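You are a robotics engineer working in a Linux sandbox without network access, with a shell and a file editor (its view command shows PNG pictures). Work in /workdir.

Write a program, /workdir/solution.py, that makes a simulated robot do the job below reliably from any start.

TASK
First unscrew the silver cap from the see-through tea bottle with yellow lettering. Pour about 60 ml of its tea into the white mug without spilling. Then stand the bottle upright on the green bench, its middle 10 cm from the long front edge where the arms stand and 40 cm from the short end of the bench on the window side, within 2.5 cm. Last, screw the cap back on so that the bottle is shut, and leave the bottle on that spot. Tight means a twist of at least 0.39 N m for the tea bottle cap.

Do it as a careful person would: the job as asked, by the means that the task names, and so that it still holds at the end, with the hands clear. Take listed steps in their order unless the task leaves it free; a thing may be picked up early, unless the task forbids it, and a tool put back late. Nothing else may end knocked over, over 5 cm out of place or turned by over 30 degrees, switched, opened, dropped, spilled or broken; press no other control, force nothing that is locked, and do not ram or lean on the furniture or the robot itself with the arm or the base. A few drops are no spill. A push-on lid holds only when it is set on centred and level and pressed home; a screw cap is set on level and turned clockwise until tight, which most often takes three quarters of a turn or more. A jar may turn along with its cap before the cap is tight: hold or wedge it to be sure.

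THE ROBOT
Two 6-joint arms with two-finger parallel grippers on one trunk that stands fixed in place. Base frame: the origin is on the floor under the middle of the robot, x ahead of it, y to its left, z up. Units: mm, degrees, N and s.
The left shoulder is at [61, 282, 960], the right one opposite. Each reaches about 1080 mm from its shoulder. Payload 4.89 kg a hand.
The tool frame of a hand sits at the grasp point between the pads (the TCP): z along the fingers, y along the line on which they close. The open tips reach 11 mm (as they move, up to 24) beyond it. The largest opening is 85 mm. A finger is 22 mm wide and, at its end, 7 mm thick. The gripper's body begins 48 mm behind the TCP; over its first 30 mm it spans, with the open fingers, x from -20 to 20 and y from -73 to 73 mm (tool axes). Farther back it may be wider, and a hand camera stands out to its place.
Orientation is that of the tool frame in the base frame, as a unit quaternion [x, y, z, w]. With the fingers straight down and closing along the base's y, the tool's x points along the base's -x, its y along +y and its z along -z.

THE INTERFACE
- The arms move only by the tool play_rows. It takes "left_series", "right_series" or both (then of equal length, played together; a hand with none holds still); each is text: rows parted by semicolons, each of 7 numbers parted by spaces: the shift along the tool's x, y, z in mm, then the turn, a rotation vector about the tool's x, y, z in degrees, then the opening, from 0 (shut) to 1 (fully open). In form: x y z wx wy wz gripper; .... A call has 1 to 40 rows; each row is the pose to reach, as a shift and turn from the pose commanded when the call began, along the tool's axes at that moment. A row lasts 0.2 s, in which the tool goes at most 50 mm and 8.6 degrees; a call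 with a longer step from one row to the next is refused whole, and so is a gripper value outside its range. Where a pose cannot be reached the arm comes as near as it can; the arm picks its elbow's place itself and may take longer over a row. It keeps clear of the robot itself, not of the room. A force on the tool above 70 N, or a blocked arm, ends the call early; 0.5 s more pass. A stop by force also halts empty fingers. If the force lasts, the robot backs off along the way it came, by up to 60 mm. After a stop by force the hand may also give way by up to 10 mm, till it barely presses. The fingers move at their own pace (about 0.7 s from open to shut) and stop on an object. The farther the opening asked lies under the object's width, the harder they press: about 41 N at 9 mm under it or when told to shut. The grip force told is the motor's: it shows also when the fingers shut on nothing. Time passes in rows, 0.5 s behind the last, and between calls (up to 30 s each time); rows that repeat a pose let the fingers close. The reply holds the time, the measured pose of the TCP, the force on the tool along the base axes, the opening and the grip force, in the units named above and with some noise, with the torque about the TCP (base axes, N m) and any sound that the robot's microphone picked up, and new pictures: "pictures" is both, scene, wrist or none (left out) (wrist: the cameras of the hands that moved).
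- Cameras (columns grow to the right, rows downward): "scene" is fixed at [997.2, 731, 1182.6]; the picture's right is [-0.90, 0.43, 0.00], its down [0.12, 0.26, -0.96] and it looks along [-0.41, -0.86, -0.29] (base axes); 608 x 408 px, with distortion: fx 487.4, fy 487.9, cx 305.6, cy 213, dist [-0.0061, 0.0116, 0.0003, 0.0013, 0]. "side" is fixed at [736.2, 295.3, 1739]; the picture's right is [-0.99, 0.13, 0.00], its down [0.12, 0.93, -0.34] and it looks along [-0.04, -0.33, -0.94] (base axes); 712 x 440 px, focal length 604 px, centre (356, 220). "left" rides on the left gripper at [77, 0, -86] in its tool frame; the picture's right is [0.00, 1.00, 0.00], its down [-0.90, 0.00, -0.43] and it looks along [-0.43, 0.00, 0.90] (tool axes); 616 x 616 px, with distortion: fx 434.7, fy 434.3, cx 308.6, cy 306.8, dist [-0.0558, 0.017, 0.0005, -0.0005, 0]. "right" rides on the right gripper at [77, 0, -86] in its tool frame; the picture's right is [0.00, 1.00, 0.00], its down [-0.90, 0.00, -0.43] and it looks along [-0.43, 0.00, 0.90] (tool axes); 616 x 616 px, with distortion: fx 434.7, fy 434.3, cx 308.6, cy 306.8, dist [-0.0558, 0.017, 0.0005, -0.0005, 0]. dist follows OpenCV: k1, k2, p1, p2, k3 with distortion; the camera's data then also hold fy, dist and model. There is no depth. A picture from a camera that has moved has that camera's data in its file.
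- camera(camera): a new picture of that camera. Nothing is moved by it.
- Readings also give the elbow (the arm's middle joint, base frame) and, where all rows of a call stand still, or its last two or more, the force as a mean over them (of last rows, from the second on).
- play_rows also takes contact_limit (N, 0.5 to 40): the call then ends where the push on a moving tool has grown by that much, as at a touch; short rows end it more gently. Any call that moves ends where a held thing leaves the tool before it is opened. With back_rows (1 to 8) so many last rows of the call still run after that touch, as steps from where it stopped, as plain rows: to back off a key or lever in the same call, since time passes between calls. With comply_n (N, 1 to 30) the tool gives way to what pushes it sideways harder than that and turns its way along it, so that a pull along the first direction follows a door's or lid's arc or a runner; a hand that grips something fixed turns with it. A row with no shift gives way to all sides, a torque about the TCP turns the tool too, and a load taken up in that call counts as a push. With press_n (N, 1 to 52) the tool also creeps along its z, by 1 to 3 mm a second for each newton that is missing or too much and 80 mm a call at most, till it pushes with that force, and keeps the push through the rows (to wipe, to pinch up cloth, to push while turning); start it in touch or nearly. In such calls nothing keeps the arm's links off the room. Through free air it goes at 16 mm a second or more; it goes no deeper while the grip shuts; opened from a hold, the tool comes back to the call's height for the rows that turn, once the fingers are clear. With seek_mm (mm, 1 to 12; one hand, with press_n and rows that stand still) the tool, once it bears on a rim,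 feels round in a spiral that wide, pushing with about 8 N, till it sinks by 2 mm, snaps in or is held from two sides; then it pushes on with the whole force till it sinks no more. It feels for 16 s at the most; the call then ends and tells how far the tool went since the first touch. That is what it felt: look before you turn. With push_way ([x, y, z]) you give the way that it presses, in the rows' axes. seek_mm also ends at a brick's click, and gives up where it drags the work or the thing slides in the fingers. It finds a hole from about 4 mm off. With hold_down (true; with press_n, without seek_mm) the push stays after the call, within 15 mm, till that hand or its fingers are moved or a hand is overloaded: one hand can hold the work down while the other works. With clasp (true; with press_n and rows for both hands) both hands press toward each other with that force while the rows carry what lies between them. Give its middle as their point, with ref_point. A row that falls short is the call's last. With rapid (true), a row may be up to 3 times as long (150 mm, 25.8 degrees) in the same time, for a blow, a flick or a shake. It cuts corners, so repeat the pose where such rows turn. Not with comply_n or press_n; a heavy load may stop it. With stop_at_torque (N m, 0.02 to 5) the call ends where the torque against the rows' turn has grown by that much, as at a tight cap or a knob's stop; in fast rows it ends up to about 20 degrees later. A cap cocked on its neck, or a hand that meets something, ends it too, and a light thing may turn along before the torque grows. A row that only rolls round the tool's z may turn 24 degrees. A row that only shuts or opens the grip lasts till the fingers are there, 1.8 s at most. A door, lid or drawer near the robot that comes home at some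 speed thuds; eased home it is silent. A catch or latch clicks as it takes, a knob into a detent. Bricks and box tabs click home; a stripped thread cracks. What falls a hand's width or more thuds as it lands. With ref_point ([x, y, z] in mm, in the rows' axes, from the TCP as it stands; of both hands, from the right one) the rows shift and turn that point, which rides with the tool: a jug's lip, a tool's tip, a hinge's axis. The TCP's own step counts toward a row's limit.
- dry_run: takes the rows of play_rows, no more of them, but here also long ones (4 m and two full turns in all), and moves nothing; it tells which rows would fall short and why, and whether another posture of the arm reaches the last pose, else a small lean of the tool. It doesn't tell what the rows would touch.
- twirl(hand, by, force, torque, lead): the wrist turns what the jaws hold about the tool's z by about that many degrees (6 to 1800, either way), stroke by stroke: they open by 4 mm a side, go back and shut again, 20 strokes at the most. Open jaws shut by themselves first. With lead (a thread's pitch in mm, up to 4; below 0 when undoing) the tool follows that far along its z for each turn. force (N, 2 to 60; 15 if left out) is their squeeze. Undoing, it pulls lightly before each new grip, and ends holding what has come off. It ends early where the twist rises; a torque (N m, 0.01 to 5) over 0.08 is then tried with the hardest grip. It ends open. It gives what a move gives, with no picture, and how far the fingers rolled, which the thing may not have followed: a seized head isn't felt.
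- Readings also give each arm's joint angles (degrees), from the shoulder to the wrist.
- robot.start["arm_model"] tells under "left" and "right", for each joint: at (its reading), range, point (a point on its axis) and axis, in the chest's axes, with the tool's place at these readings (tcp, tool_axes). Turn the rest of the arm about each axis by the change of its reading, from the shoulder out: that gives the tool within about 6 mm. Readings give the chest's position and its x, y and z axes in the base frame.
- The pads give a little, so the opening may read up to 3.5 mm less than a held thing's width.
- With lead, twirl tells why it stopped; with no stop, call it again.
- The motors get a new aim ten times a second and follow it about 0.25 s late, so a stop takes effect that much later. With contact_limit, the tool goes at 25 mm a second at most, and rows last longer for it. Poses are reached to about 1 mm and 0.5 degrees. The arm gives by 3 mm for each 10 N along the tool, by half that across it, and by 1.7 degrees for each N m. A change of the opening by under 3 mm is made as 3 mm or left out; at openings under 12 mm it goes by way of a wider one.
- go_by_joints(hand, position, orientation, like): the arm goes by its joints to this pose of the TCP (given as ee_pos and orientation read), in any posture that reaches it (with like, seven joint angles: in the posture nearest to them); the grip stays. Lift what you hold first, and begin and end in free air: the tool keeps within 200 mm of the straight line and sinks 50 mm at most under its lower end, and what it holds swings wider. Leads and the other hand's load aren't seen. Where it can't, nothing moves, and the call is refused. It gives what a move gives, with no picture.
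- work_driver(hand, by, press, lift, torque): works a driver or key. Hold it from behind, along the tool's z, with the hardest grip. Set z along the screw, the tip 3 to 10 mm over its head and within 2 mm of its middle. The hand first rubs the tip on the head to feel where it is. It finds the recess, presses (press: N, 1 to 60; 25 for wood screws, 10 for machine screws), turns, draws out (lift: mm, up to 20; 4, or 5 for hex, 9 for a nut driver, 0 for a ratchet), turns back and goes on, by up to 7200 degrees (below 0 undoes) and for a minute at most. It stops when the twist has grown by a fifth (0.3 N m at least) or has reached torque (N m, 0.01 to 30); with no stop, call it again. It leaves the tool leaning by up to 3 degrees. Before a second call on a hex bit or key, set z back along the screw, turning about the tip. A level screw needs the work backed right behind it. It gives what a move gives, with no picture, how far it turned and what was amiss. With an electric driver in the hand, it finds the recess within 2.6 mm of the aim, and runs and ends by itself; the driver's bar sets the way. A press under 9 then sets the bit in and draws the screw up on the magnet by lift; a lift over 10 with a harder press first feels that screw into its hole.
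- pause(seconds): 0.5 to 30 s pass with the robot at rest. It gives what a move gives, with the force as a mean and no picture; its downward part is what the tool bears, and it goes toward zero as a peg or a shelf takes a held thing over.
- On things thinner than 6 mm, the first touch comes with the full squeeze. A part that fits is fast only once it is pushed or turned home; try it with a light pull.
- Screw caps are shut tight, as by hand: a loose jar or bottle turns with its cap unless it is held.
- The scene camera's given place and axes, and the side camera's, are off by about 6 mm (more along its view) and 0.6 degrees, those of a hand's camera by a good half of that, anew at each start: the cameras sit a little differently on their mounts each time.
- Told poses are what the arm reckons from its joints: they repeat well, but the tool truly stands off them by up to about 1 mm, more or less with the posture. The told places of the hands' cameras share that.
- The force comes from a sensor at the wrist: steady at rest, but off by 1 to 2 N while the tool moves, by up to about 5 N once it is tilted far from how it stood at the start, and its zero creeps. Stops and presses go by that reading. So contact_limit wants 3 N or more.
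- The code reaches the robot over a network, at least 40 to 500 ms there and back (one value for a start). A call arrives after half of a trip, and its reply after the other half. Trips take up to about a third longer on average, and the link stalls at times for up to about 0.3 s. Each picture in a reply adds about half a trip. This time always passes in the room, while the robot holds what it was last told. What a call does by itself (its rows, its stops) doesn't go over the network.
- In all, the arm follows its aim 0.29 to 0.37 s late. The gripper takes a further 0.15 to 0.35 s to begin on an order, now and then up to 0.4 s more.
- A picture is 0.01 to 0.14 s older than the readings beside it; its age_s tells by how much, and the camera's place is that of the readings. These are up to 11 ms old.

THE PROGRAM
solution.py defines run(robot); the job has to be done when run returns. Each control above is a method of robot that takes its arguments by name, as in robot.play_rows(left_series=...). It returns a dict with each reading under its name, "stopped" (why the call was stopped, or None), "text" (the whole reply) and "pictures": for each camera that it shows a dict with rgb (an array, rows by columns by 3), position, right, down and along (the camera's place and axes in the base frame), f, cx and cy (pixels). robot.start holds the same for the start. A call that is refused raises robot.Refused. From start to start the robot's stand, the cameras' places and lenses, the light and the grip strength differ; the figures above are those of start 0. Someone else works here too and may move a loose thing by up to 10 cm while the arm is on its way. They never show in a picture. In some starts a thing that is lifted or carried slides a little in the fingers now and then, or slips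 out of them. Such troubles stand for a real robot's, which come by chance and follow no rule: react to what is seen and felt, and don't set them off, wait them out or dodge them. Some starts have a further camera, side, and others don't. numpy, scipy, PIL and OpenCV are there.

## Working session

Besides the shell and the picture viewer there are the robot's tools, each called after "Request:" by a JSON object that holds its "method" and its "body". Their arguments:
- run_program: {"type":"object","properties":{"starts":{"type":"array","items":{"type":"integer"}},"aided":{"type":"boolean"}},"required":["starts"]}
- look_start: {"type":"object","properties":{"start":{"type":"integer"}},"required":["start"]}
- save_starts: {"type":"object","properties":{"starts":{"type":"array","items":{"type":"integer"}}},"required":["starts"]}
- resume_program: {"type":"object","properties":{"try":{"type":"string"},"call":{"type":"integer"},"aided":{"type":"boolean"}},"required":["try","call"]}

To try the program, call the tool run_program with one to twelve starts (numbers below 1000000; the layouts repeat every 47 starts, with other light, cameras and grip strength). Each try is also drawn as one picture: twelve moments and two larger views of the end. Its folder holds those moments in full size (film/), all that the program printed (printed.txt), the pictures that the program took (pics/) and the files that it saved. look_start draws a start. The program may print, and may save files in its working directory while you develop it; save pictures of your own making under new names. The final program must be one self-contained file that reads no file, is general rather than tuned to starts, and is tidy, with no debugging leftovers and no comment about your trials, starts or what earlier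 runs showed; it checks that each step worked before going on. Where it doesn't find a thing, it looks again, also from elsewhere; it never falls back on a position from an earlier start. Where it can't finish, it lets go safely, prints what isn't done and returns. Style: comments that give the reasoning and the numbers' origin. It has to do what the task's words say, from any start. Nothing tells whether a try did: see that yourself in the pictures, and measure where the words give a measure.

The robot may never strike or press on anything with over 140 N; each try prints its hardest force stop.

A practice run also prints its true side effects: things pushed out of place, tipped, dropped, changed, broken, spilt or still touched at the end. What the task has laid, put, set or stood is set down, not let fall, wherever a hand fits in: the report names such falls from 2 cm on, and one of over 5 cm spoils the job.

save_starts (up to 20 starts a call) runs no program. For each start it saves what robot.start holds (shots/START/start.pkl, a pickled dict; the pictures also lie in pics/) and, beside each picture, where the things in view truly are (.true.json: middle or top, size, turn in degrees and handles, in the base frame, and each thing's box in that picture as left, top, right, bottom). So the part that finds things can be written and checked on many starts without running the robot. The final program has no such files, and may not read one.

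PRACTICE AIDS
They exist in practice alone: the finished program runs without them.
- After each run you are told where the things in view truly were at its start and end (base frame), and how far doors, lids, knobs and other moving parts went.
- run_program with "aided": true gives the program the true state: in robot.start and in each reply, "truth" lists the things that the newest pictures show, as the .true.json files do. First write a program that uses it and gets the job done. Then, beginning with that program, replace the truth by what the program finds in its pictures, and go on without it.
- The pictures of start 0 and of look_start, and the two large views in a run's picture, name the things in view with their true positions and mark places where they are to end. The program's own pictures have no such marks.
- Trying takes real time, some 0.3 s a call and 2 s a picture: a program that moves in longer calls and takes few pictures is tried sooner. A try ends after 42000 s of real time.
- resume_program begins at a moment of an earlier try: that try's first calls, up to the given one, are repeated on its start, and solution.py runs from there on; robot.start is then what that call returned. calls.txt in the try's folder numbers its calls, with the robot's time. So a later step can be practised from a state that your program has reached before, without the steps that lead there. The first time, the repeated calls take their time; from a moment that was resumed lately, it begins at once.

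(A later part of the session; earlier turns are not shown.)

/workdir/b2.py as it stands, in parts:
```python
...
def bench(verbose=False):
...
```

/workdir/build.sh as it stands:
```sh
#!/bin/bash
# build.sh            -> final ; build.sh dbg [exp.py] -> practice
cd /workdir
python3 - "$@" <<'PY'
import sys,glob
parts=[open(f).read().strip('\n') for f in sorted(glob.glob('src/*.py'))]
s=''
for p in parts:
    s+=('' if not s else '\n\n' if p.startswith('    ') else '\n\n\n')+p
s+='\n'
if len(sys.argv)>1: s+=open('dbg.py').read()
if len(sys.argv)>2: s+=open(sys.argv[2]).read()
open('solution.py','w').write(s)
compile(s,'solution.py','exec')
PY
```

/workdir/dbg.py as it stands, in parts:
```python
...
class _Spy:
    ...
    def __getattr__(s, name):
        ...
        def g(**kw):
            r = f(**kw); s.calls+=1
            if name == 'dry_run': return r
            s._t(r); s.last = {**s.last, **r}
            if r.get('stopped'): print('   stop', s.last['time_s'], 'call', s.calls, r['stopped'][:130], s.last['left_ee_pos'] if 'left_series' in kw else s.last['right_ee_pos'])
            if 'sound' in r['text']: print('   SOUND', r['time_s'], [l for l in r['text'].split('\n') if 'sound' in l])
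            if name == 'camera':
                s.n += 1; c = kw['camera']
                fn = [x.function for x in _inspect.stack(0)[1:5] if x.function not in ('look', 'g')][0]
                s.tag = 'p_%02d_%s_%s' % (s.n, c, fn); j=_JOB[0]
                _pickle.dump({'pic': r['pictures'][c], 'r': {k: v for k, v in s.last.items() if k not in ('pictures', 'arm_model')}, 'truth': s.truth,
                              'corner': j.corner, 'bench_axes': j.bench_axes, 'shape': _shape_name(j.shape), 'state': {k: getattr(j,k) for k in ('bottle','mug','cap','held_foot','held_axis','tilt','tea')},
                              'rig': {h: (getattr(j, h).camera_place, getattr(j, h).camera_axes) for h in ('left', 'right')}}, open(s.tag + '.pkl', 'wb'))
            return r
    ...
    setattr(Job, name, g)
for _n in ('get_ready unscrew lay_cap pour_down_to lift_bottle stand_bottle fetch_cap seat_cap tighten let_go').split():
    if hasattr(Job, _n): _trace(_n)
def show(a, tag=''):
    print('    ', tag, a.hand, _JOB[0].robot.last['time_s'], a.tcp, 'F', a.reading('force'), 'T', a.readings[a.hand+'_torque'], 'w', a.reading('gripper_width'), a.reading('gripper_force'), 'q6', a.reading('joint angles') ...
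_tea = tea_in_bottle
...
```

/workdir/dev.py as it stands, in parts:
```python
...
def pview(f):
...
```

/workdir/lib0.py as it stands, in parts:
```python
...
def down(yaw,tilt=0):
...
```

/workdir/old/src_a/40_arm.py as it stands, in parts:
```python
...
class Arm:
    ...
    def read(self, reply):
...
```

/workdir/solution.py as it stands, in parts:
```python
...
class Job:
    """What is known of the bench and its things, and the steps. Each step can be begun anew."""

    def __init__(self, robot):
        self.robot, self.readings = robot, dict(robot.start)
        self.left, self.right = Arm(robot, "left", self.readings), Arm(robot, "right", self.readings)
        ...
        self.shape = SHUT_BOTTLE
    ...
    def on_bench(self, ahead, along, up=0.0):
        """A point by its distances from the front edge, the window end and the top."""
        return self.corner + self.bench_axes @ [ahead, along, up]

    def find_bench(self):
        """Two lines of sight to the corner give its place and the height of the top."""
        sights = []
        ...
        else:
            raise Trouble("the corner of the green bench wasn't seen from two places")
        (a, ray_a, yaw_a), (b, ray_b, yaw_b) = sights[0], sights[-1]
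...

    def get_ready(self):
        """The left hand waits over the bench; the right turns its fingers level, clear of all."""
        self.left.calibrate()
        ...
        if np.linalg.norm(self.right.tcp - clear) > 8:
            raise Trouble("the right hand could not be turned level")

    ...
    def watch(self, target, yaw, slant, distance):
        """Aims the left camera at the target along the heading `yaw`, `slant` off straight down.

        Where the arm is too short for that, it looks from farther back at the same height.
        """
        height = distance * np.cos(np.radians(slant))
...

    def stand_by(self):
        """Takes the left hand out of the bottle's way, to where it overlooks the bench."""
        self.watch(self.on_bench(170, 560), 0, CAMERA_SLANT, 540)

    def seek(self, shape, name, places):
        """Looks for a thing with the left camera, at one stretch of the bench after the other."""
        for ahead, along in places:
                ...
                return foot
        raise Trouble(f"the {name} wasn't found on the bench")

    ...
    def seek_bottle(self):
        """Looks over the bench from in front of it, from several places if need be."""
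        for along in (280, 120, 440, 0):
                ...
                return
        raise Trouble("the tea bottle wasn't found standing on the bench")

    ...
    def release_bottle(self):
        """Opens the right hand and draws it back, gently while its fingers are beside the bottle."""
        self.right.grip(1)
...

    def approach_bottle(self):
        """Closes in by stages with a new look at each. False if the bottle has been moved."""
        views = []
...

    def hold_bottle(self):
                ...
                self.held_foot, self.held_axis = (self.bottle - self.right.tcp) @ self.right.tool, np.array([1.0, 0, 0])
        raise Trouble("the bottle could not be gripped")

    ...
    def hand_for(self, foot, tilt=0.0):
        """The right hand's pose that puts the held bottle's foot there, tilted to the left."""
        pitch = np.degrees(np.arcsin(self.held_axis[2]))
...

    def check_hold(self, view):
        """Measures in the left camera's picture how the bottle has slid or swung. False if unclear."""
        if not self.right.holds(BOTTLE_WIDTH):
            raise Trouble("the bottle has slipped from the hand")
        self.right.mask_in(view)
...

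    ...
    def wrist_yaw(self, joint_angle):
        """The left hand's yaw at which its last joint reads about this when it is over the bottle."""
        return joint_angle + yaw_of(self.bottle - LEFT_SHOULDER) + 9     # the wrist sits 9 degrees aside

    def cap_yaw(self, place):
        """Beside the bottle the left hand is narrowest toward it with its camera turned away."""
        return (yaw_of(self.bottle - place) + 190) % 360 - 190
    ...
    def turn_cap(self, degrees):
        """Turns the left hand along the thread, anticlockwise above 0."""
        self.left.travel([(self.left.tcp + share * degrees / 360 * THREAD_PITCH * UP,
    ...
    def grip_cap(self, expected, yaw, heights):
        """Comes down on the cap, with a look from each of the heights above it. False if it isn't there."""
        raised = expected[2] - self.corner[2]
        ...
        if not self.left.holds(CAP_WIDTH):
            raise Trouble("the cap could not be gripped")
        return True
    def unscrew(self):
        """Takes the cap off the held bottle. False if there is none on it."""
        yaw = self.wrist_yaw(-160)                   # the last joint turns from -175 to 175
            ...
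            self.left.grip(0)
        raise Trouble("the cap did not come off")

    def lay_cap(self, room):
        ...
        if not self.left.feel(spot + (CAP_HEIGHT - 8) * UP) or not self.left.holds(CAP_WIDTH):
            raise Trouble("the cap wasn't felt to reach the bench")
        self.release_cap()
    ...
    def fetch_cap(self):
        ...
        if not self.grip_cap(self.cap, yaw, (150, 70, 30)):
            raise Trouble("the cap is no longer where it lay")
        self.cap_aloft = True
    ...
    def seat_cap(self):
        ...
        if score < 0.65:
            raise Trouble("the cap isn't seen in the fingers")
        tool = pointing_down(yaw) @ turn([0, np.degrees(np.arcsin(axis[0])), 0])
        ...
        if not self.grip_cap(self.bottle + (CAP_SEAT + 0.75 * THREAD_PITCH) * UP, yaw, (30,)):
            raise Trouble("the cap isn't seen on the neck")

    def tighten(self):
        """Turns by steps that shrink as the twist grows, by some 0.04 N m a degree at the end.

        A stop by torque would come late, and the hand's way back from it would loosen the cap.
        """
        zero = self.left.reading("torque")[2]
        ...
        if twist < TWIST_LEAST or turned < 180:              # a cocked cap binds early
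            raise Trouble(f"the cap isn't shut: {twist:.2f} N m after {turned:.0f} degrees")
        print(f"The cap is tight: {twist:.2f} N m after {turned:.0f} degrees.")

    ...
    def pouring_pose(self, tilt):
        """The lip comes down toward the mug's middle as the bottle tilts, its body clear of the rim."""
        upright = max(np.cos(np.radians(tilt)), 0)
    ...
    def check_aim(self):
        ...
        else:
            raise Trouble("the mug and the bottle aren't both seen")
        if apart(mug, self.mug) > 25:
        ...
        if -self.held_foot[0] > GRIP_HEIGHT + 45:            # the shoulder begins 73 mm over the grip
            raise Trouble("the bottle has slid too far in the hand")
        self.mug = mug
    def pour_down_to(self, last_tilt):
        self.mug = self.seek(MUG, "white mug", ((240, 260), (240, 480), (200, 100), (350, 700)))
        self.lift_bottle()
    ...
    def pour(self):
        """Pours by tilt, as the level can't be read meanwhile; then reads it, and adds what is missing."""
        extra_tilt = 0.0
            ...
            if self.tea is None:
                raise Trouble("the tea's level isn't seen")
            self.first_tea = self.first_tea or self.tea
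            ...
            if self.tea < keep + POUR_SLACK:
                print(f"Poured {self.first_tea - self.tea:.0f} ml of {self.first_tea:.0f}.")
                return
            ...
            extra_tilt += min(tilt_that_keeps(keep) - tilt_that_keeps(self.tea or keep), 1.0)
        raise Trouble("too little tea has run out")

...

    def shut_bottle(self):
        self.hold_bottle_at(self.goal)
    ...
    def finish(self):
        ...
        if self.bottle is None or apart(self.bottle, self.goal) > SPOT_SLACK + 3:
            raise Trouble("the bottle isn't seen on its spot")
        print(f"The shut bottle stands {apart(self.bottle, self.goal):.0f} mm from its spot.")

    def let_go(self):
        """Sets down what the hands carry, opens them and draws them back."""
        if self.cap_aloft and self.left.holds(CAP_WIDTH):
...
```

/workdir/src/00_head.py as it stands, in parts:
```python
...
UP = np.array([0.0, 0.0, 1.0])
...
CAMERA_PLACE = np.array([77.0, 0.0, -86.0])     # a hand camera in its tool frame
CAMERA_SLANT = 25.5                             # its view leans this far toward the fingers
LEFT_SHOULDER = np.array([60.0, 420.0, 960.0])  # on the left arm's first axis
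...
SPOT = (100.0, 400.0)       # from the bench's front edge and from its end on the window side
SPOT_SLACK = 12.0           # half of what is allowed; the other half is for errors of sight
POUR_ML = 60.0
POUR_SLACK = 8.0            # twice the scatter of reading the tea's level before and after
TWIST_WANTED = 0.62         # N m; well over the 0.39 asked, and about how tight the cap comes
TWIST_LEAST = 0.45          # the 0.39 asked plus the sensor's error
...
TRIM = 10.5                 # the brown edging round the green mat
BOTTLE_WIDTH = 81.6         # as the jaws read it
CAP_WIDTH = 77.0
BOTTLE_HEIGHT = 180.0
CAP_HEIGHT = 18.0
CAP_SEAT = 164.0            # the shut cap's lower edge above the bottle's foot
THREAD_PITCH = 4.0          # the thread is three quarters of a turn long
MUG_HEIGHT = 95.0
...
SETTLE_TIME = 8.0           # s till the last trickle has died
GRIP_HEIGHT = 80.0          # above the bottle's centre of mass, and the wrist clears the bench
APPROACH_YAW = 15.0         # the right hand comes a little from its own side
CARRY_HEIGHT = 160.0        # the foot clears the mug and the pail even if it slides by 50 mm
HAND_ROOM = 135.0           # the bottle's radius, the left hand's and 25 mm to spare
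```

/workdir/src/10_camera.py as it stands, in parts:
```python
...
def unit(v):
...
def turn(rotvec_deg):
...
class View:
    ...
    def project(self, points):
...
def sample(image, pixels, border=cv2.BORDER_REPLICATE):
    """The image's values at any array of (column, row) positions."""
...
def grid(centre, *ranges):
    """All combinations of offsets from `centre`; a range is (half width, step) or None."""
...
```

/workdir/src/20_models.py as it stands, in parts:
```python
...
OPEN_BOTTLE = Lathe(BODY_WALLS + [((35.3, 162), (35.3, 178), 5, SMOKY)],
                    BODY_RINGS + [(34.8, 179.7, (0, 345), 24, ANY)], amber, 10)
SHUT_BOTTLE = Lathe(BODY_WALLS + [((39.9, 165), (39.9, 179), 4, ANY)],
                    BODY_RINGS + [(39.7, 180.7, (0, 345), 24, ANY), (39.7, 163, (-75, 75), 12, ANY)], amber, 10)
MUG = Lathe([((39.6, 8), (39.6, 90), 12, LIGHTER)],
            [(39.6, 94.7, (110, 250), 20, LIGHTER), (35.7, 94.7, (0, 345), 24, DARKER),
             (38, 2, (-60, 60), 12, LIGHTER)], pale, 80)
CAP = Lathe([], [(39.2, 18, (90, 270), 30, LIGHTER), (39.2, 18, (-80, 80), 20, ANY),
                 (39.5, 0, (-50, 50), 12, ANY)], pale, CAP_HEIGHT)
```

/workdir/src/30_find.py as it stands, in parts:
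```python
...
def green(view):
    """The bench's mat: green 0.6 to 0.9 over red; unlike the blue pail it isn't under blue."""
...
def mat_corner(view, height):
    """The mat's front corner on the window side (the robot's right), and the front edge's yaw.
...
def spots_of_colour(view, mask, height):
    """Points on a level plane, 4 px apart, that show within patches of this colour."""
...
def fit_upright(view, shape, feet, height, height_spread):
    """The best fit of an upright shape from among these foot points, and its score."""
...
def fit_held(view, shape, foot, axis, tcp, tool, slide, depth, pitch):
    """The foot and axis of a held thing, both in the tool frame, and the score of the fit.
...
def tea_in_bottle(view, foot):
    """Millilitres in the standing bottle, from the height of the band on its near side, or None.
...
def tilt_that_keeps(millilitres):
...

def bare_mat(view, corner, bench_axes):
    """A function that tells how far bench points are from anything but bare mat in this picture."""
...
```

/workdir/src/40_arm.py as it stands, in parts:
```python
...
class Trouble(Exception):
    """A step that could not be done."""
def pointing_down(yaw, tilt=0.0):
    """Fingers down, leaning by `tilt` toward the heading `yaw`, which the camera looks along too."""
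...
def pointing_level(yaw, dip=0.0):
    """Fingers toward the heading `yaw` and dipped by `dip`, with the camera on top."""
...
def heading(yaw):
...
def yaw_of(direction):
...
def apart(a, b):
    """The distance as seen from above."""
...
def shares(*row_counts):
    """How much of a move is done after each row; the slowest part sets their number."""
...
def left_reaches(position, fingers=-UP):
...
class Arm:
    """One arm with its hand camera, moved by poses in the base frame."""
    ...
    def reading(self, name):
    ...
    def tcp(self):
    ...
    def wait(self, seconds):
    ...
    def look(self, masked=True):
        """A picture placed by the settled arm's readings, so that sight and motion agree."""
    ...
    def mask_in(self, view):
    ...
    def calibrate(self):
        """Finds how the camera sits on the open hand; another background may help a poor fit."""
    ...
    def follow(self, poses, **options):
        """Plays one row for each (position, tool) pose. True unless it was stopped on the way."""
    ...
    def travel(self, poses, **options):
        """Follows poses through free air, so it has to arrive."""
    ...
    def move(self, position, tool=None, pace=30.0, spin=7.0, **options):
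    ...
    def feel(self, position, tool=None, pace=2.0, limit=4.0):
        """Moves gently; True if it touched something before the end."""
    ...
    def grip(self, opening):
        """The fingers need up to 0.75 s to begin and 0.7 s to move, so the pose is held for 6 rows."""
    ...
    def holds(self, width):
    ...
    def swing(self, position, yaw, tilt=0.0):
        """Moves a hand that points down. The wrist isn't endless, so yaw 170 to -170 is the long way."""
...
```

```bash
cd /workdir && cat > src/50_job.py <<'EOF'
# ---------------------------------------------------------------- the job

class Job:
    """What is known of the bench and its things, and the steps. Each step can be begun anew."""

    def __init__(self, robot):
        self.robot, self.readings = robot, dict(robot.start)
        self.left, self.right = Arm(robot, "left", self.readings), Arm(robot, "right", self.readings)
        self.level_tool = pointing_level(APPROACH_YAW)
        self.corner = self.bench_axes = self.goal = None
        self.bottle = self.mug = self.cap = None     # where they were last seen or put on the bench
        self.cap_spot = None                         # where the cap can be laid
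        self.shape = SHUT_BOTTLE
        self.held_foot = self.held_axis = None       # the gripped bottle in the right hand's frame
        self.neck_offset = np.zeros(3)               # the two arms disagree by up to 3 mm
        self.bottle_aloft = self.cap_aloft = False
        self.tea = self.first_tea = None

    # ---- the bench

    def on_bench(self, ahead, along, up=0.0):
        """A point by its distances from the front edge, the window end and the top."""
        return self.corner + self.bench_axes @ [ahead, along, up]

    def over(self, point, height):
        """The place at this height above the bench, straight over or under the point."""
        return np.append(point[:2], self.corner[2] + height)

    def find_bench(self):
        """Two lines of sight to the corner give its place and the height of the top."""
        sights = []
        for elsewhere in ([520, -300, 1220], [520, -480, 1220], [600, -120, 1250], [420, -350, 1280], None):
            view = self.right.look()
            found = mat_corner(view, view.place[2] - 450)       # any plane will do for a direction
            if found is not None:
                sights.append((view.place, (found[0] - view.place) / 450, found[1]))
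                if np.linalg.norm(sights[0][1] - sights[-1][1]) > 0.15:
                    break
                # Step to the corner's other side, where it still shows between the fingers.
                side = 130 if self.right.tcp[1] < found[0][1] + 20 else -90
                elsewhere = [self.right.tcp[0], found[0][1] + side, self.right.tcp[2]]
            if elsewhere is not None:
                self.right.swing(np.array(elsewhere, float), 0)
        else:
            raise Trouble("the corner of the green bench wasn't seen from two places")
        (a, ray_a, yaw_a), (b, ray_b, yaw_b) = sights[0], sights[-1]
        drop = np.linalg.lstsq(np.column_stack([ray_a, -ray_b]), b - a, rcond=None)[0]
        self.bench_axes = turn((yaw_a + yaw_b) / 2 * UP)
        self.corner = (a + drop[0] * ray_a + b + drop[1] * ray_b) / 2 - self.bench_axes @ [TRIM, TRIM, 0]
        self.goal = self.on_bench(*SPOT)

    # ---- looking

    def sight(self, view, shape, expected=None, raised=0.0, spread=2.0):
        """The foot of an upright thing on the bench (or `raised` above it, give or take `spread`).

        It is sought all over the picture as well as where it is expected, since it may have
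        been moved. A true outline scores 0.7 to 1 and a chance one about 0.6; that gives None.
        """
        height = self.corner[2] + raised
        feet = spots_of_colour(view, shape.patch(view), height + shape.patch_height) - shape.patch_height * UP
        ahead, along, _ = ((feet - self.corner) @ self.bench_axes).T
        feet = feet[(ahead > 10) & (ahead < 520) & (along > 10) & (along < 1000)]
        if expected is not None:
            step = np.linalg.norm(expected - view.place) / 150          # 3 px
            near = grid(self.over(expected, raised), (5 * step, step), (5 * step, step), (2 * spread, spread))
            feet = np.vstack([feet, near])
        if len(feet) == 0:
            return None
        foot, score = fit_upright(view, shape, feet, height, spread)
        return foot if score > 0.65 else None

    def watch(self, target, yaw, slant, distance):
        """Aims the left camera at the target along the heading `yaw`, `slant` off straight down.

        Where the arm is too short for that, it looks from farther back at the same height.
        """
        height = distance * np.cos(np.radians(slant))
        for slant in np.arange(slant, slant + 20, 2):
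            tool = pointing_down(yaw, slant - CAMERA_SLANT)
            position = target + height * (UP - np.tan(np.radians(slant)) * heading(yaw)) - tool @ CAMERA_PLACE
            if left_reaches(position, tool[:, 2]):
                break
        self.left.swing(position, yaw, slant - CAMERA_SLANT)

    def stand_by(self):
        """Takes the left hand out of the bottle's way, to where it overlooks the bench."""
        self.watch(self.on_bench(170, 560), 0, CAMERA_SLANT, 540)

    def seek(self, shape, name, places):
        """Looks for a thing with the left camera, at one stretch of the bench after the other."""
        for ahead, along in places:
            target = self.on_bench(ahead, along)
            self.watch(target, yaw_of(target - LEFT_SHOULDER), 32, 580)
            foot = self.sight(self.left.look(), shape)
            if foot is not None:
                return foot
        raise Trouble(f"the {name} wasn't found on the bench")

    # ---- taking hold of the bottle

    def seek_bottle(self):
        """Looks over the bench from in front of it, from several places if need be."""
        for along in (280, 120, 440, 0):
            self.right.move(self.on_bench(-150, along, 250), pointing_level(APPROACH_YAW, 12))
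            self.bottle = self.sight(self.right.look(), self.shape)
            if self.bottle is not None:
                return
        raise Trouble("the tea bottle wasn't found standing on the bench")

    def before_bottle(self, gap):
        return self.over(self.bottle, GRIP_HEIGHT) - gap * self.level_tool[:, 2]

    def release_bottle(self):
        """Opens the right hand and draws it back, gently while its fingers are beside the bottle."""
        self.right.grip(1)
        self.bottle_aloft = False
        away = -unit(self.right.tool[:, 2] * [1, 1, 0])
        self.right.move(self.right.tcp + 30 * away, pace=5)
        self.right.move(self.right.tcp + 190 * away)

    def approach_bottle(self):
        """Closes in by stages with a new look at each. False if the bottle has been moved."""
        views = []
        for gap in (220, 160, 105, 60):              # from nearer, the palm hides the foot
            self.right.move(self.before_bottle(gap), self.level_tool, pace=30 if gap > 150 else 10)
            views.append(self.right.look())
            expected, self.bottle = self.bottle, self.sight(views[-1], self.shape, self.bottle)
            if self.bottle is None or apart(self.bottle, expected) > (30 if gap == 220 else 10):
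                self.right.move(self.right.tcp - (220 - gap) * self.level_tool[:, 2], pace=10)
                return False
        levels = [level for level in (tea_in_bottle(view, self.bottle) for view in views[:3]) if level]
        agreeing = [a for a, b in itertools.permutations(levels, 2) if abs(a - b) < POUR_SLACK]
        self.tea = np.mean(agreeing) if agreeing else None
        return True

    def hold_bottle(self):
        """Has the right hand hold the bottle; on the way it reads the tea's level."""
        for _ in range(6):
            if self.right.holds(BOTTLE_WIDTH):
                return
            if self.right.opening == 0:
                self.release_bottle()
            if self.bottle is None:
                self.seek_bottle()
            if self.approach_bottle():
                self.right.move(self.before_bottle(45), self.level_tool, pace=5)     # in line first
                self.right.feel(self.before_bottle(0), self.level_tool, pace=3)
                self.right.grip(0)
                self.bottle = self.over(self.right.tcp, 0)
                self.held_foot, self.held_axis = (self.bottle - self.right.tcp) @ self.right.tool, HELD_UPRIGHT
        raise Trouble("the bottle could not be gripped")

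    # ---- carrying the bottle

    @property
    def tilt(self):
        """How far the right hand is rolled to the left."""
        return -yaw_of(self.right.tool[:, 0] @ self.level_tool)

    def hand_for(self, foot, tilt=0.0):
        """The right hand's pose that puts the held bottle's foot there, tilted to the left."""
        pitch = np.degrees(np.arcsin(self.held_axis[2]))
        tool = self.level_tool @ turn([0, 0, -tilt]) @ turn([0, pitch, 0])
        return foot - tool @ self.held_foot, tool

    def check_hold(self, view):
        """Measures in the left camera's picture how the bottle has slid or swung. False if unclear."""
        if not self.right.holds(BOTTLE_WIDTH):
            raise Trouble("the bottle has slipped from the hand")
        self.right.mask_in(view)
        # It can only slide down, so the search reaches from 11 mm higher to 61 mm lower.
        foot, axis, score = fit_held(view, self.shape, -(GRIP_HEIGHT + 25) * HELD_UPRIGHT, HELD_UPRIGHT,
                                     self.right.tcp, self.right.tool, (36, 3), (9, 3), (24, 3))
        if score > 0.58:
            self.held_foot, self.held_axis = foot * [1, 0, 1], axis
        return score > 0.58

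    def lift_bottle(self):
        self.stand_by()
        self.bottle_aloft = True
        self.right.move(self.right.tcp + 30 * UP, pace=6)
        self.right.move(self.over(self.right.tcp, CARRY_HEIGHT + GRIP_HEIGHT), pace=15)

    def carry_over(self, spot):
        """Brings the bottle over the spot, and gives a picture of both from the side."""
        self.watch(spot + 120 * UP, -95, 50, 400)
        self.right.move(*self.hand_for(spot + CARRY_HEIGHT * UP), pace=20)
        return self.left.look()

    def stand_bottle(self, spot):
        """Sets the carried bottle down by feel, with looks at how it hangs, and lets go of it."""
        view = self.carry_over(spot)
        if self.cap is not None:
            seen = self.sight(view, CAP, self.cap)
            if self.in_the_way(self.cap if seen is None else seen, spot):
                self.right.move(*self.hand_for(self.on_bench(40, 100, CARRY_HEIGHT)), pace=20)
                self.choose_cap_spot()
                self.fetch_cap()
                self.lay_cap()
                view = self.carry_over(spot)
        for height, pace in ((70, 5), (20, 5), (-25, 2)):
            self.check_hold(view)
            touched = self.right.feel(*self.hand_for(spot + height * UP), pace=pace, limit=6)
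            view = self.left.look()
            if touched:
                break
        self.check_hold(view)
        if not touched or (self.right.tcp + self.right.tool @ self.held_foot - spot)[2] > 12:
            self.right.move(self.over(self.right.tcp, CARRY_HEIGHT + GRIP_HEIGHT), pace=10)
            raise Trouble("the bottle wasn't felt to reach the bench")
        self.release_bottle()
        self.bottle = spot.copy()

    def move_bottle(self, spot):
        """Carries the held bottle to the spot and takes a new hold, which shows where it stands."""
        self.lift_bottle()
        self.stand_bottle(spot)
        self.hold_bottle()

    # ---- the cap

    def wrist_yaw(self, joint_angle):
        """The left hand's yaw at which its last joint reads about this when it is over the bottle."""
        return joint_angle + yaw_of(self.bottle - LEFT_SHOULDER) + 9     # the wrist sits 9 degrees aside

    def cap_yaw(self, place):
        """Beside the bottle the left hand is narrowest toward it with its camera turned away."""
        return (yaw_of(self.bottle - place) + 190) % 360 - 190

    def in_the_way(self, spots, bottle, spare=0.0):
        """Whether the left hand, over these spots, would meet the bottle or the right hand behind it."""
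        return np.any([apart(spots, bottle - behind * self.level_tool[:, 2]) < HAND_ROOM + spare
                       for behind in (0, 60, 120)], axis=0)

    def choose_cap_spot(self):
        """Picks bare mat where the cap is in nobody's way. False if it hardly fits anywhere."""
        self.stand_by()
        spots = grid(self.on_bench(220, 450), (180, 5), (300, 5), None)
        room = room_on_mat(self.left.look(), spots, self.corner, self.bench_axes)
        room *= (left_reaches(spots + 250 * UP) & ~self.in_the_way(spots, self.goal, spare=15)
                 & ~self.in_the_way(spots, self.bottle, spare=15))
        # Room beyond 65 mm is of no use to the open fingers; then a short way counts.
        best = np.argmax(np.minimum(room, 65) - 0.03 * apart(spots, self.goal))
        if room[best] > 50:
            self.cap_spot = spots[best]
        return room[best] > 50

    def turn_cap(self, degrees):
        """Turns the left hand along the thread, anticlockwise above 0."""
        self.left.travel([(self.left.tcp + share * degrees / 360 * THREAD_PITCH * UP,
                           turn(share * degrees * UP) @ self.left.tool) for share in shares(abs(degrees) / 8)])

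    def grip_cap(self, expected, raised, yaw, heights):
        """Comes down on the cap, with a look from each of the heights above it. False if it isn't there."""
        expected = self.over(expected, raised)
        for height in heights:
            self.left.swing(expected + (CAP_HEIGHT + height) * UP, yaw)
            # A loose cap may stand on the bottle's rim, 16 mm higher than a shut one.
            seen = self.sight(self.left.look(), CAP, expected, raised, spread=8 if raised else 2)
            if seen is None or apart(seen, expected) > 15:
                return False
            expected = seen
        # With the TCP at the cap's top the fingertips cover two thirds of its side.
        self.left.feel(expected + CAP_HEIGHT * UP, pointing_down(yaw), pace=4)
        self.left.grip(0)
        if not self.left.holds(CAP_WIDTH):
            raise Trouble("the cap could not be gripped")
        return True

    def release_cap(self):
        self.left.grip(1)
        self.cap_aloft = False
        self.left.move(self.left.tcp + 30 * UP, pace=6)
        self.left.move(self.over(self.left.tcp, max(250, self.left.tcp[2] - self.corner[2])))

    def unscrew(self):
        """Takes the cap off the held bottle. False if there is none on it."""
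        yaw = self.wrist_yaw(-160)                   # the last joint turns from -175 to 175
        self.left.swing(self.over(self.bottle, BOTTLE_HEIGHT + 90), yaw)
        if not self.grip_cap(self.bottle, CAP_SEAT, yaw, (65, 30)):
            return False
        self.neck_offset = self.over(self.left.tcp, 0) - self.bottle
        for _ in range(4):
            self.turn_cap(320)
            here = self.left.tcp
            if not self.left.feel(here + 10 * UP, pace=1, limit=6):      # a light pull: is it off?
                self.shape, self.cap, self.cap_aloft = OPEN_BOTTLE, None, True
                self.left.move(self.over(here, CAP_CARRY), pace=8)
                return True
            self.left.move(here)
            self.left.grip(1)
            self.left.swing(here, yaw)
            self.left.grip(0)
        raise Trouble("the cap did not come off")

    def lay_cap(self):
        """Lays the carried cap down by feel, since it may have slid in the fingers."""
        spot, yaw = self.cap_spot, self.cap_yaw(self.cap_spot)
        if self.left.tcp[2] < self.corner[2] + CAP_CARRY - 5:
            self.left.move(self.over(self.left.tcp, CAP_CARRY), pace=8)
        self.left.swing(self.over(spot, CAP_CARRY), yaw)
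        self.left.move(self.over(spot, 130), pace=20)
        self.left.move(self.over(spot, 45), pointing_down(yaw), pace=5, contact_limit=6)
        if not self.left.feel(self.over(spot, CAP_HEIGHT - 8)) or not self.left.holds(CAP_WIDTH):
            raise Trouble("the cap wasn't felt to reach the bench")
        self.cap = spot
        self.release_cap()

    def seek_cap(self):
        self.cap = self.seek(CAP, "cap", ((200, 520), (200, 300), (300, 700), (150, 130)))
        self.shape = OPEN_BOTTLE

    def fetch_cap(self):
        """Picks the cap up from the bench, unless it lies too near the standing bottle."""
        self.seek_cap()
        if not self.bottle_aloft and self.in_the_way(self.cap, self.bottle):
            self.move_bottle(self.goal)              # the cap is moved while the bottle is up
            self.seek_cap()
        yaw = self.cap_yaw(self.cap)
        self.left.swing(self.over(self.cap, 250), yaw)
        if not self.grip_cap(self.cap, 0, yaw, (150, 70, 30)):
            raise Trouble("the cap is no longer where it lay")
        self.cap, self.cap_aloft = None, True
        self.left.move(self.left.tcp + 20 * UP, pace=5)
        self.left.move(self.over(self.left.tcp, CAP_CARRY), pace=15)

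    def cap_in_hand(self):
        """The foot and the axis of the carried cap in the left hand's frame."""
        foot, axis, score = fit_held(self.left.look(), CAP, CAP_HEIGHT * UP, -UP,
                                     self.left.tcp, self.left.tool, (8, 2), (8, 2), (18, 3))
        if score < 0.65 or not self.left.holds(CAP_WIDTH):
            raise Trouble("the cap isn't seen in the fingers")
        return foot, axis

    def seat_cap(self):
        """Sets the carried cap level on the neck, round which it has only 0.5 mm of play."""
        yaw, raised = self.wrist_yaw(160), CAP_SEAT + 0.75 * THREAD_PITCH
        neck = self.over(self.bottle + self.neck_offset, raised)
        self.left.swing(self.over(neck, CAP_CARRY), yaw)
        foot, axis = self.cap_in_hand()
        for spiral in (4, 5, 8, 11):
            tool = pointing_down(yaw) @ turn([0, np.degrees(np.arcsin(axis[0])), 0])
            seated = neck - tool @ foot
            self.left.move(seated + 22 * UP, tool, pace=6, spin=3)
            self.left.feel(seated - 4 * UP, pace=1.5, limit=3.5)
            if self.left.tcp[2] > seated[2] + 6:
                # Its skirt stands on the rim, 13 mm too high, till the spiral finds the middle.
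                # A harder push on one side of the rim would tip it between the pads.
                self.left.follow([(self.left.tcp, self.left.tool)] * 2,
                                 press_n=4, seek_mm=spiral, push_way=(-axis).tolist())
            foot, axis = self.cap_in_hand()
            lean = np.degrees(np.arccos((self.left.tool @ axis)[2]))
            if (self.left.tcp + self.left.tool @ foot - neck)[2] < 6 and lean < 3:
                break
            self.left.move(self.left.tcp + 20 * UP, pace=4)
        else:
            raise Trouble("the cap doesn't sink level onto the neck")
        # Let go, the cap lies level by itself, and the new grip is true to its axis.
        self.left.grip(1)
        self.shape, self.cap_aloft = SHUT_BOTTLE, False
        self.left.move(self.left.tcp + 30 * UP, pace=6)
        if not self.grip_cap(neck, raised, yaw, (30,)):
            raise Trouble("the cap isn't seen on the neck")

    def tighten(self):
        """Turns by steps that shrink as the twist grows, by some 0.04 N m a degree at the end.

        A stop by torque would come late, and the hand's way back from it would loosen the cap.
        """
        zero = self.left.reading("torque")[2]
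        turned = turned_under_load = twist = 0.0
        while twist < TWIST_WANTED and turned_under_load < 24 and turned < 700:
            if self.left.reading("joint angles")[6] < -155:
                self.left.grip(1)
                self.left.swing(self.left.tcp, self.wrist_yaw(160))
                self.left.grip(0)
            step = max(2.0, (TWIST_WANTED - twist) / 0.045)
            self.turn_cap(-step)
            twist = self.left.reading("torque")[2] - zero
            turned += step
            turned_under_load += step * (twist > 0.3)        # much of it means that the pads slip
        self.release_cap()
        if twist < TWIST_LEAST or turned < 180:              # a cocked cap binds early
            raise Trouble(f"the cap isn't shut: {twist:.2f} N m after {turned:.0f} degrees")
        print(f"The cap is tight: {twist:.2f} N m after {turned:.0f} degrees.")

    # ---- pouring

    def pouring_pose(self, tilt):
        """The lip comes down toward the mug's middle as the bottle tilts, its body clear of the rim."""
        upright = max(np.cos(np.radians(tilt)), 0)
        # If the bottle has slid, the lower finger is nearer the mug and needs more height.
        clearance = 18 + 0.4 * max(0, -self.held_foot[0] - GRIP_HEIGHT - 15)
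        lip = (self.mug + (MUG_HEIGHT + clearance + 230 * upright ** 1.5) * UP
               + (6 + 100 * upright ** 2) * self.level_tool[:, 1])
        return self.hand_for(lip - self.level_tool @ turn([0, 0, -tilt]) @ [BOTTLE_HEIGHT, -35, 0], tilt)

    def tilt_bottle(self, end, step):
        """Tilts by `step` degrees a row, after correcting the aim at the present tilt."""
        start = self.tilt
        self.right.move(*self.pouring_pose(start), pace=4, spin=1.5)
        self.right.travel([self.pouring_pose(start + share * (end - start))
                           for share in shares(abs(end - start) / step)])

    def check_aim(self):
        """Looks anew at how the bottle is held, and gives where the mug now stands."""
        for _ in range(2):
            view = self.left.look()
            mug = self.sight(view, MUG, self.mug)
            if self.check_hold(view) and mug is not None:
                if -self.held_foot[0] > GRIP_HEIGHT + 45:    # the shoulder begins 73 mm over the grip
                    raise Trouble("the bottle has slid too far in the hand")
                return mug
            self.left.move(self.left.tcp + 60 * self.left.tool[:, 1] + 20 * UP)
        raise Trouble("the mug and the bottle aren't both seen")

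    def pour_down_to(self, last_tilt):
        """Pours till nothing more runs at this tilt. False if the mug was moved before the end."""
        self.right.move(*self.pouring_pose(0), pace=20)
        yaw = yaw_of(self.mug - LEFT_SHOULDER) - 8
        self.watch(self.mug + 170 * UP + 70 * heading(yaw), yaw, 50, 420)
        first_drop = tilt_that_keeps(self.tea)
        # The quick part ends well short of the first drop, as the tea swings on a little.
        for tilt, step in ((first_drop - 6, 2.5), (first_drop - 1.5, 0.3),
                           ((first_drop + last_tilt) / 2, 0.3), (last_tilt, 0.3)):
            mug = self.check_aim()
            if apart(mug, self.mug) > 25:
                self.tilt_bottle(0, 2.5)
                self.mug = mug
                return False
            self.mug = mug
            self.tilt_bottle(tilt, step)
        self.right.wait(SETTLE_TIME)
        self.tilt_bottle(0, 2.5)
        return True

    # ---- the steps

    def get_ready(self):
        """The left hand waits over the bench; the right turns its fingers level, clear of all."""
        if self.corner is None:
            self.left.calibrate()
            self.right.calibrate()
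            self.find_bench()
        self.stand_by()
        clear = self.on_bench(-170, 120, 380)
        self.right.move(clear)
        # This posture has the wrist flipped, so that the forearm stays above and behind the hand.
        self.readings.update(self.robot.go_by_joints(
            hand="right", position=clear.tolist(), like=[15, 25, 0, 125, 60, -75, 0],
            orientation=Rotation.from_matrix(pointing_level(APPROACH_YAW, 20)).as_quat().tolist()))
        if self.readings["stopped"] or np.linalg.norm(self.right.tcp - clear) > 8:
            raise Trouble("the right hand could not be turned level")

    def open_bottle(self):
        self.hold_bottle()
        if not (left_reaches(self.over(self.bottle, BOTTLE_HEIGHT + 90)) and self.choose_cap_spot()):
            self.move_bottle(self.on_bench(SPOT[0] - 20, SPOT[1] - 50))     # near, but not yet on the spot
            if not self.choose_cap_spot():
                raise Trouble("there is no room to lay the cap down")
        if self.unscrew():
            self.lay_cap()
        else:
            self.seek_cap()

    def pour(self):
        """Pours by tilt, as the level can't be read meanwhile; then reads it, and adds what is missing."""
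        self.hold_bottle()
        if self.tea is None:
            raise Trouble("the tea's level isn't seen")
        self.first_tea = self.first_tea or self.tea
        keep, extra_tilt = self.first_tea - POUR_ML, 0.0
        for _ in range(3):
            if self.tea < keep + POUR_SLACK:
                print(f"Poured {self.first_tea - self.tea:.0f} ml of {self.first_tea:.0f}.")
                return
            self.mug = self.seek(MUG, "white mug", ((240, 260), (240, 480), (200, 100), (350, 700)))
            self.lift_bottle()
            if not any(self.pour_down_to(tilt_that_keeps(keep) + extra_tilt) for _ in range(3)):
                raise Trouble("the mug keeps being moved")
            self.stand_bottle(self.goal)
            self.hold_bottle()
            if self.tea is None:
                print("Poured by the tilt alone: the level of what is left isn't seen.")
                return
            extra_tilt += min(tilt_that_keeps(keep) - tilt_that_keeps(self.tea), 1.0)
        raise Trouble("too little tea has run out")

    def place_bottle(self):
        """Has the bottle stand on its spot, and the right hand hold it there."""
        self.hold_bottle()
        for _ in range(3):
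            if not self.bottle_aloft and apart(self.bottle, self.goal) < SPOT_SLACK:
                return
            self.move_bottle(self.goal)
        raise Trouble("the bottle doesn't come to stand on its spot")

    def shut_bottle(self, again=False):
        self.place_bottle()
        # After a failed go the cap may lie on the neck, loose or cocked: then it comes off first.
        if not (self.cap is None and self.unscrew()):
            self.fetch_cap()
        self.seat_cap()
        self.tighten()

    def finish(self):
        self.stand_by()
        self.place_bottle()
        self.release_bottle()
        self.bottle = self.sight(self.right.look(), SHUT_BOTTLE, self.bottle)
        if self.bottle is None or apart(self.bottle, self.goal) > SPOT_SLACK + 5:
            raise Trouble("the bottle isn't seen on its spot")
        print(f"The shut bottle stands {apart(self.bottle, self.goal):.0f} mm from its spot.")

    def let_go(self):
        """Sets down what the hands carry, opens them and draws them back."""
        if self.corner is None:
            return
        if self.cap_aloft and self.left.holds(CAP_WIDTH):
            self.lay_cap()
        elif self.left.opening == 0 or self.left.tcp[2] < self.corner[2] + 240:
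            self.release_cap()
        if self.bottle_aloft and self.right.holds(BOTTLE_WIDTH):
            if self.tilt > 3:
                self.tilt_bottle(0, 2.5)
            self.stand_by()
            self.right.move(self.over(self.right.tcp, CARRY_HEIGHT + GRIP_HEIGHT), pace=10)
            taken = self.mug is not None and apart(self.mug, self.bottle) < HAND_ROOM
            self.stand_bottle(self.goal if taken else self.bottle)
        elif self.right.opening == 0:
            self.release_bottle()
EOF
python3 - <<'EOF'
p='src/50_job.py'; s=open(p).read()
s=s.replace('def shut_bottle(self, again=False):','def shut_bottle(self):'); open(p,'w').write(s)
p='src/30_find.py'; s=open(p).read()
a=s.index('def bare_mat')
s=s[:a]+'''def room_on_mat(view, spots, corner, bench_axes):
    """How far these points of the bench are from anything but bare mat in this picture."""
    cell = 2.0
    ahead, along = np.meshgrid(np.arange(0, 520, cell), np.arange(0, 900, cell), indexing="ij")
    points = corner + np.stack([ahead, along, 0 * ahead], axis=-1) @ bench_axes.T
    bare = sample(green(view) * view.free, view.project(points), cv2.BORDER_CONSTANT) > 0.7
    room = cell * cv2.distanceTransform(bare.astype(np.uint8), cv2.DIST_L2, 5)
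    return sample(room, ((spots - corner) @ bench_axes)[:, 1::-1] / cell, cv2.BORDER_CONSTANT)
'''
open(p,'w').write(s)
p='src/00_head.py'; s=open(p).read()
a=s.index('HAND_ROOM')
s=s[:a]+'''CAP_CARRY = 235.0           # the left TCP's height at which the cap passes over the bottle
HAND_ROOM = 120.0           # the bottle's radius, the left hand's and 10 mm to spare
HELD_UPRIGHT = np.array([1.0, 0.0, 0.0])        # the bottle's axis in the right hand's frame
'''
open(p,'w').write(s)
p='dbg.py'; s=open(p).read()
s=s.replace("'get_ready unscrew","'get_ready move_bottle unscrew").replace("'held_axis','tilt','tea')","'held_axis','tea','first_tea','cap_spot','neck_offset','bottle_aloft','cap_aloft')")
open(p,'w').write(s)
EOF
./build.sh dbg; cat > t35.py <<'EOF'
from dev import *
for r in sorted(glob.glob('runs/022*')):
    v=pview(glob.glob(r+'/p_*open_bottle*')[0]); c=v.corner; B=v.d['bench_axes']; lt=pointing_level(15)
    spots=grid(c+B@[220,450,0],(180,5),(300,5),None); room0=room_on_mat(v,spots,c,B); goal=c+B@[100,400,0]
    way=lambda b:np.any([apart(spots,b-k*lt[:,2])<135 for k in (0,60,120)],axis=0)
    out=[]
    for d in ((0,0),(100,0),(70,70),(0,100),(30,95)):
        b=v.d['state']['bottle']+[*d,0]; room=room0*(left_reaches(spots+250*UP)&~way(goal)&~way(b))
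        i=np.argmax(np.minimum(room,65)-0.03*apart(spots,goal)); out.append('%s %.0f %s'%(((spots[i]-goal)[:2]).round(),room[i],left_reaches(b+270*UP)))
    print(r[5:],*out,sep=' | ')
EOF
python3 t35.py
```

```text
022_start10 | [ 40. 130.] 79 True | [ 40. 130.] 79 False | [ 30. 135.] 68 False | [ 85. 125.] 72 True | [ 50. 155.] 78 True
022_start11 | [105.  85.] 78 True | [105.  85.] 78 False | [ 30. 135.] 65 True | [110.  95.] 67 True | [ 55. 155.] 81 True
022_start12 | [ 85. 105.] 81 True | [ 85. 105.] 81 False | [ 30. 135.] 67 True | [115.  80.] 75 True | [ 55. 155.] 81 True
022_start7 | [105.  85.] 81 True | [105.  85.] 81 False | [ 35. 135.] 67 True | [120.  65.] 67 True | [ 60. 155.] 83 True
022_start8 | [ 59. 121.] 95 True | [ 59. 121.] 95 False | [ 34. 136.] 66 True | [119.  71.] 70 True | [ 54. 156.] 76 True
022_start9 | [105.  85.] 79 True | [105.  85.] 79 True | [ 30. 135.] 68 True | [115.  80.] 72 True | [ 55. 155.] 83 True
```

```bash
cd /workdir && cat > xt.py <<'EOF'
def once(cls, name, fn):
    """the first call of cls.name goes to fn(original, self, *args)"""
    f=getattr(cls,name)
    def g(self,*a,**k):
        setattr(cls,name,f); print('### staged in',name); return fn(f,self,*a,**k)
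    setattr(cls,name,g)
def stage_bottle_moved(d):
    def fn(f,j):
        j.hold_bottle(); old=j.bottle.copy(); j.lift_bottle(); j.stand_bottle(old+[*d,0]); j.bottle=old; f(j)
    once(Job,'open_bottle',fn)
def stage_cap_slips_on_neck():
    def fn(f,j):
        L=j.left; L.move(j.over(L.tcp,215)+[2,0,0],pace=5); L.grip(1); L.grip(0); raise Trouble('staged: cap slipped')
    once(Job,'lay_cap',fn)
def carry_with_left(j,src,dst,top,yaw=0):
    L=j.left; L.swing(j.over(src,280),yaw); L.move(j.over(src,top+40),pace=15); L.move(j.over(src,top),pace=4); L.grip(0); L.move(j.over(src,top+15),pace=4); L.move(j.over(dst,top+15),pace=8); L.feel(j.over(dst,top-5)); L.grip(1); L.move(j.over(dst,280),pace=10)
def stage_mug_moved(d):
    def fn(f,j):
        m=j.seek(MUG,'mug',((240,260),)); carry_with_left(j,m,m+[*d,0],75,-90); f(j)
    once(Job,'pour',fn)
def stage_mug_fake(d):
    def fn(f,j,t): j.mug=j.mug+[*d,0]; return f(j,t)
    once(Job,'pour_down_to',fn)
def stage_cap_moved_during_pour(d):
    f0=Job.pour_down_to
    def g(j,t):
        r=f0(j,t)
        if r:
            Job.pour_down_to=f0; old=j.cap.copy(); carry_with_left(j,old,j.goal+[*d,0],18,-100)
        return r
    Job.pour_down_to=g
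def stage_bottle_slips():
    def fn(f,j):
        j.stand_by(); j.bottle_aloft=True; R=j.right; R.move(R.tcp+20*UP,pace=6); R.grip(1); R.opening=0; R.follow([(R.tcp,R.tool)]*6); j.readings['right_gripper_width']=0.; raise Trouble('staged: bottle slipped')
    once(Job,'lift_bottle',fn)
def stage_cap_drops_near(d):
    def fn(f,j):
        L=j.left; p=j.over(j.goal+[*d,0],CAP_CARRY); L.move(p); L.move(j.over(p,140),pace=10); L.grip(1); L.grip(0); raise Trouble('staged: cap dropped')
    once(Job,'seat_cap',fn)
EOF
cat xt.py > x7.py; cat >> x7.py <<'EOF'
stage_bottle_moved((95,5)); stage_cap_slips_on_neck(); stage_cap_moved_during_pour((30,30)); stage_mug_fake((-40,60))
EOF
cat xt.py > x8.py; cat >> x8.py <<'EOF'
stage_mug_moved((80,-55)); stage_bottle_slips(); stage_cap_drops_near((75,85))
EOF
./build.sh dbg x7.py
```

```text
(no output)
```

Request:
{"method": "run_program", "body": {"starts": [13], "aided": true}}

```text
start 13: the program ran to its end; ended at 739 s after 418 calls; force stops 0; side effects: none; picture: runs/025_start13/film.png
truly, at the start (base frame, mm): tea bottle middle [690.0, -20.0, 850.0], turned -90.0 degrees; mug middle [840.0, -168.0, 807.0], turned -90.0 degrees; right bench end top [730.0, 40.0, 760.0], turned -90.0 degrees; tea bottle cap middle [690.0, -20.0, 933.0], turned -90.0 degrees; power bank middle [655.0, 270.0, 771.0], turned -98.0 degrees; used blue glove middle [767.0, 370.0, 813.0]; earphone middle [693.0, 362.0, 767.0], turned -85.0 degrees; teal scrap pail middle [764.0, 374.0, 813.0], turned -90.0 degrees; earphone cord middle [761.0, 262.0, 761.0]
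truly, at the end (base frame, mm): tea bottle middle [773.0, 4.0, 850.0], turned -87.0 degrees; mug middle [840.0, -168.0, 807.0], turned -90.0 degrees; right bench end top [730.0, 40.0, 760.0], turned -90.0 degrees; tea bottle cap middle [773.0, 4.0, 937.0], turned -127.0 degrees; microfibre cloth middle [729.0, -228.0, 763.0], its own corners [[670.0, -165.0, 765.0], [669.0, -281.0, 765.0], [784.0, -290.0, 763.0], [786.0, -173.0, 763.0]], 100% lying open; used blue glove middle [767.0, 370.0, 813.0]; parts scale tare button middle [884.0, -45.0, 779.0], slid to -0.0 (shut 0.0, open 2.0); teal scrap pail middle [764.0, 374.0, 813.0], turned -90.0 degrees; earphone jack middle [866.0, 200.0, 763.0], turned -90.0 degrees; earphone cord middle [761.0, 262.0, 761.0]; power bank middle [655.0, 270.0, 771.0], turned -98.0 degrees; earphone middle [693.0, 362.0, 767.0], turned -85.0 degrees; parts scale middle [970.0, 10.0, 769.0], turned -90.0 degrees; phone middle [706.0, 498.0, 764.0], turned -102.0 degrees; parts scoop middle [960.0, -250.0, 776.0], turned 0.0 degrees
truly, parts that move: parts scale tare button slides from 0 (shut) to 2 (open) mm: -0 at the start, -0 to -0 on the way, -0 at the end; top left parts cabinet drawer slides from 0 (shut) to 125 (open) mm: 0 at the start, 0 to 0 on the way, 0 at the end; top second parts cabinet drawer slides from 0 (shut) to 125 (open) mm: 0 at the start, 0 to 0 on the way, 0 at the end; second left parts cabinet drawer slides from 0 (shut) to 125 (open) mm: 0 at the start, 0 to 0 on the way, 0 at the end; third left parts cabinet drawer slides from 0 (shut) to 125 (open) mm: 0 at the start, 0 to 0 on the way, 0 at the end; third second parts cabinet drawer slides from 0 (shut) to 125 (open) mm: 0 at the start, 0 to 0 on the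 way, 0 at the end; top right parts cabinet drawer slides from 0 (shut) to 125 (open) mm: 0 at the start, 0 to 0 on the way, 0 at the end; top third parts cabinet drawer slides from 0 (shut) to 125 (open) mm: 0 at the start, 0 to 0 on the way, 0 at the end
0] [843.0, -171.0, 914.0] tilt 85 675.5
   p_92_left_check_aim 680.6 MUG [ 840. -151.  762.] q 0.81 ([840.0, -168.0, 807.0], 0)
   p_92_left_check_aim 680.6 held OPEN_BOTTLE mid [-12.5  -0.1   0.2] axis [89.2 -0.3  0.8] q 0.64 (array([ 8.6, -0.4, -0.2]), 85)
   !! moved tea bottle cap [843.0, -171.0, 914.0] [837.0, -143.0, 920.0] tilt 85 680.6
   !! moved tea bottle cap [837.0, -143.0, 920.0] [836.0, -141.0, 913.0] tilt 89 683.5
   p_93_left_check_aim 688.0 MUG [ 840.4 -151.3  760.6] q 0.67 ([840.0, -168.0, 807.0], 0)
   p_93_left_check_aim 688.0 held OPEN_BOTTLE mid [-28.9   0.   -0.1] axis [88.5 -0.2  1.5] q 0.56 (array([ 9., -1.,  0.]), 89)
   p_94_left_check_aim 691.1 MUG [ 840.3 -151.3  760.2] q 0.66 ([840.0, -168.0, 807.0], 0)
   p_94_left_check_aim 691.1 held OPEN_BOTTLE mid [-16.1   0.1   0.8] axis [85.9  0.   4.1] q 0.55 (array([ 8.9, -1. , -0.1]), 89)
Trouble in trying to pour the tea: the mug and the bottle aren't both seen.
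> let_go 693.0 call 398
   !! moved tea bottle cap [836.0, -141.0, 914.0] [876.0, -288.0, 1126.0] tilt 1 694.0
   !! moved tea bottle cap [876.0, -288.0, 1126.0] [876.0, -289.0, 1097.0] tilt 1 705.1
> stand_bottle 706.5 call 402 [772.6   5.2 760.9]
   !! slid tea bottle [9.2 1.3 0.1] [ 4.3  1.5 -0.7] tilt 1 z 1023.7 714.1 call 404
   !! moved tea bottle cap [876.0, -289.0, 1097.0] [770.0, 4.0, 1115.0] tilt 1 710.1
   p_95_left_carry_over 715.3 CAP [ 935.5 -238.9  760.9] q 0.81 ([770.0, 4.0, 1115.0], 1)
   p_95_left_carry_over 715.3 held OPEN_BOTTLE mid [ 6.7  0.5 -1.4] axis [89.8 -0.1 -0.2] q 0.76 (array([ 5.2,  1.3, -0.6]), 1)
   !! moved tea bottle cap [770.0, 4.0, 1115.0] [773.0, 4.0, 1006.0] tilt 0 715.3
   p_96_left_stand_bottle 722.1 held OPEN_BOTTLE mid [ 7.9  0.1 -1.4] axis [89.   0.2 -1. ] q 0.69 (array([ 5. ,  0.8, -0.2]), 0)
   !! moved tea bottle cap [773.0, 4.0, 1005.0] [774.0, 5.0, 955.0] tilt 1 722.1
   p_97_left_stand_bottle 726.7 held OPEN_BOTTLE mid [ 6.6 -0.  -1. ] axis [89.1  0.3 -0.8] q 0.75 (array([ 4.7,  1.4, -0.3]), 1)
   !! moved tea bottle cap [774.0, 5.0, 954.0] [775.0, 4.0, 937.0] tilt 1 726.7
   stop 730.3 call 413 stopped in row 13 (right hand): the force on the tool changed by as much as was asked; the commanded pose now lies on the row's li [773.9, 5.4, 845.4]
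   p_98_left_stand_bottle 731.4 held OPEN_BOTTLE mid [ 6.8  0.1 -0.9] axis [89.3 -0.1 -0.7] q 0.72 (array([ 4.6,  1.4, -0.3]), 1)
Not done: pour the tea; stand the bottle on its spot; screw the cap back on; leave the bottle on its spot.
```

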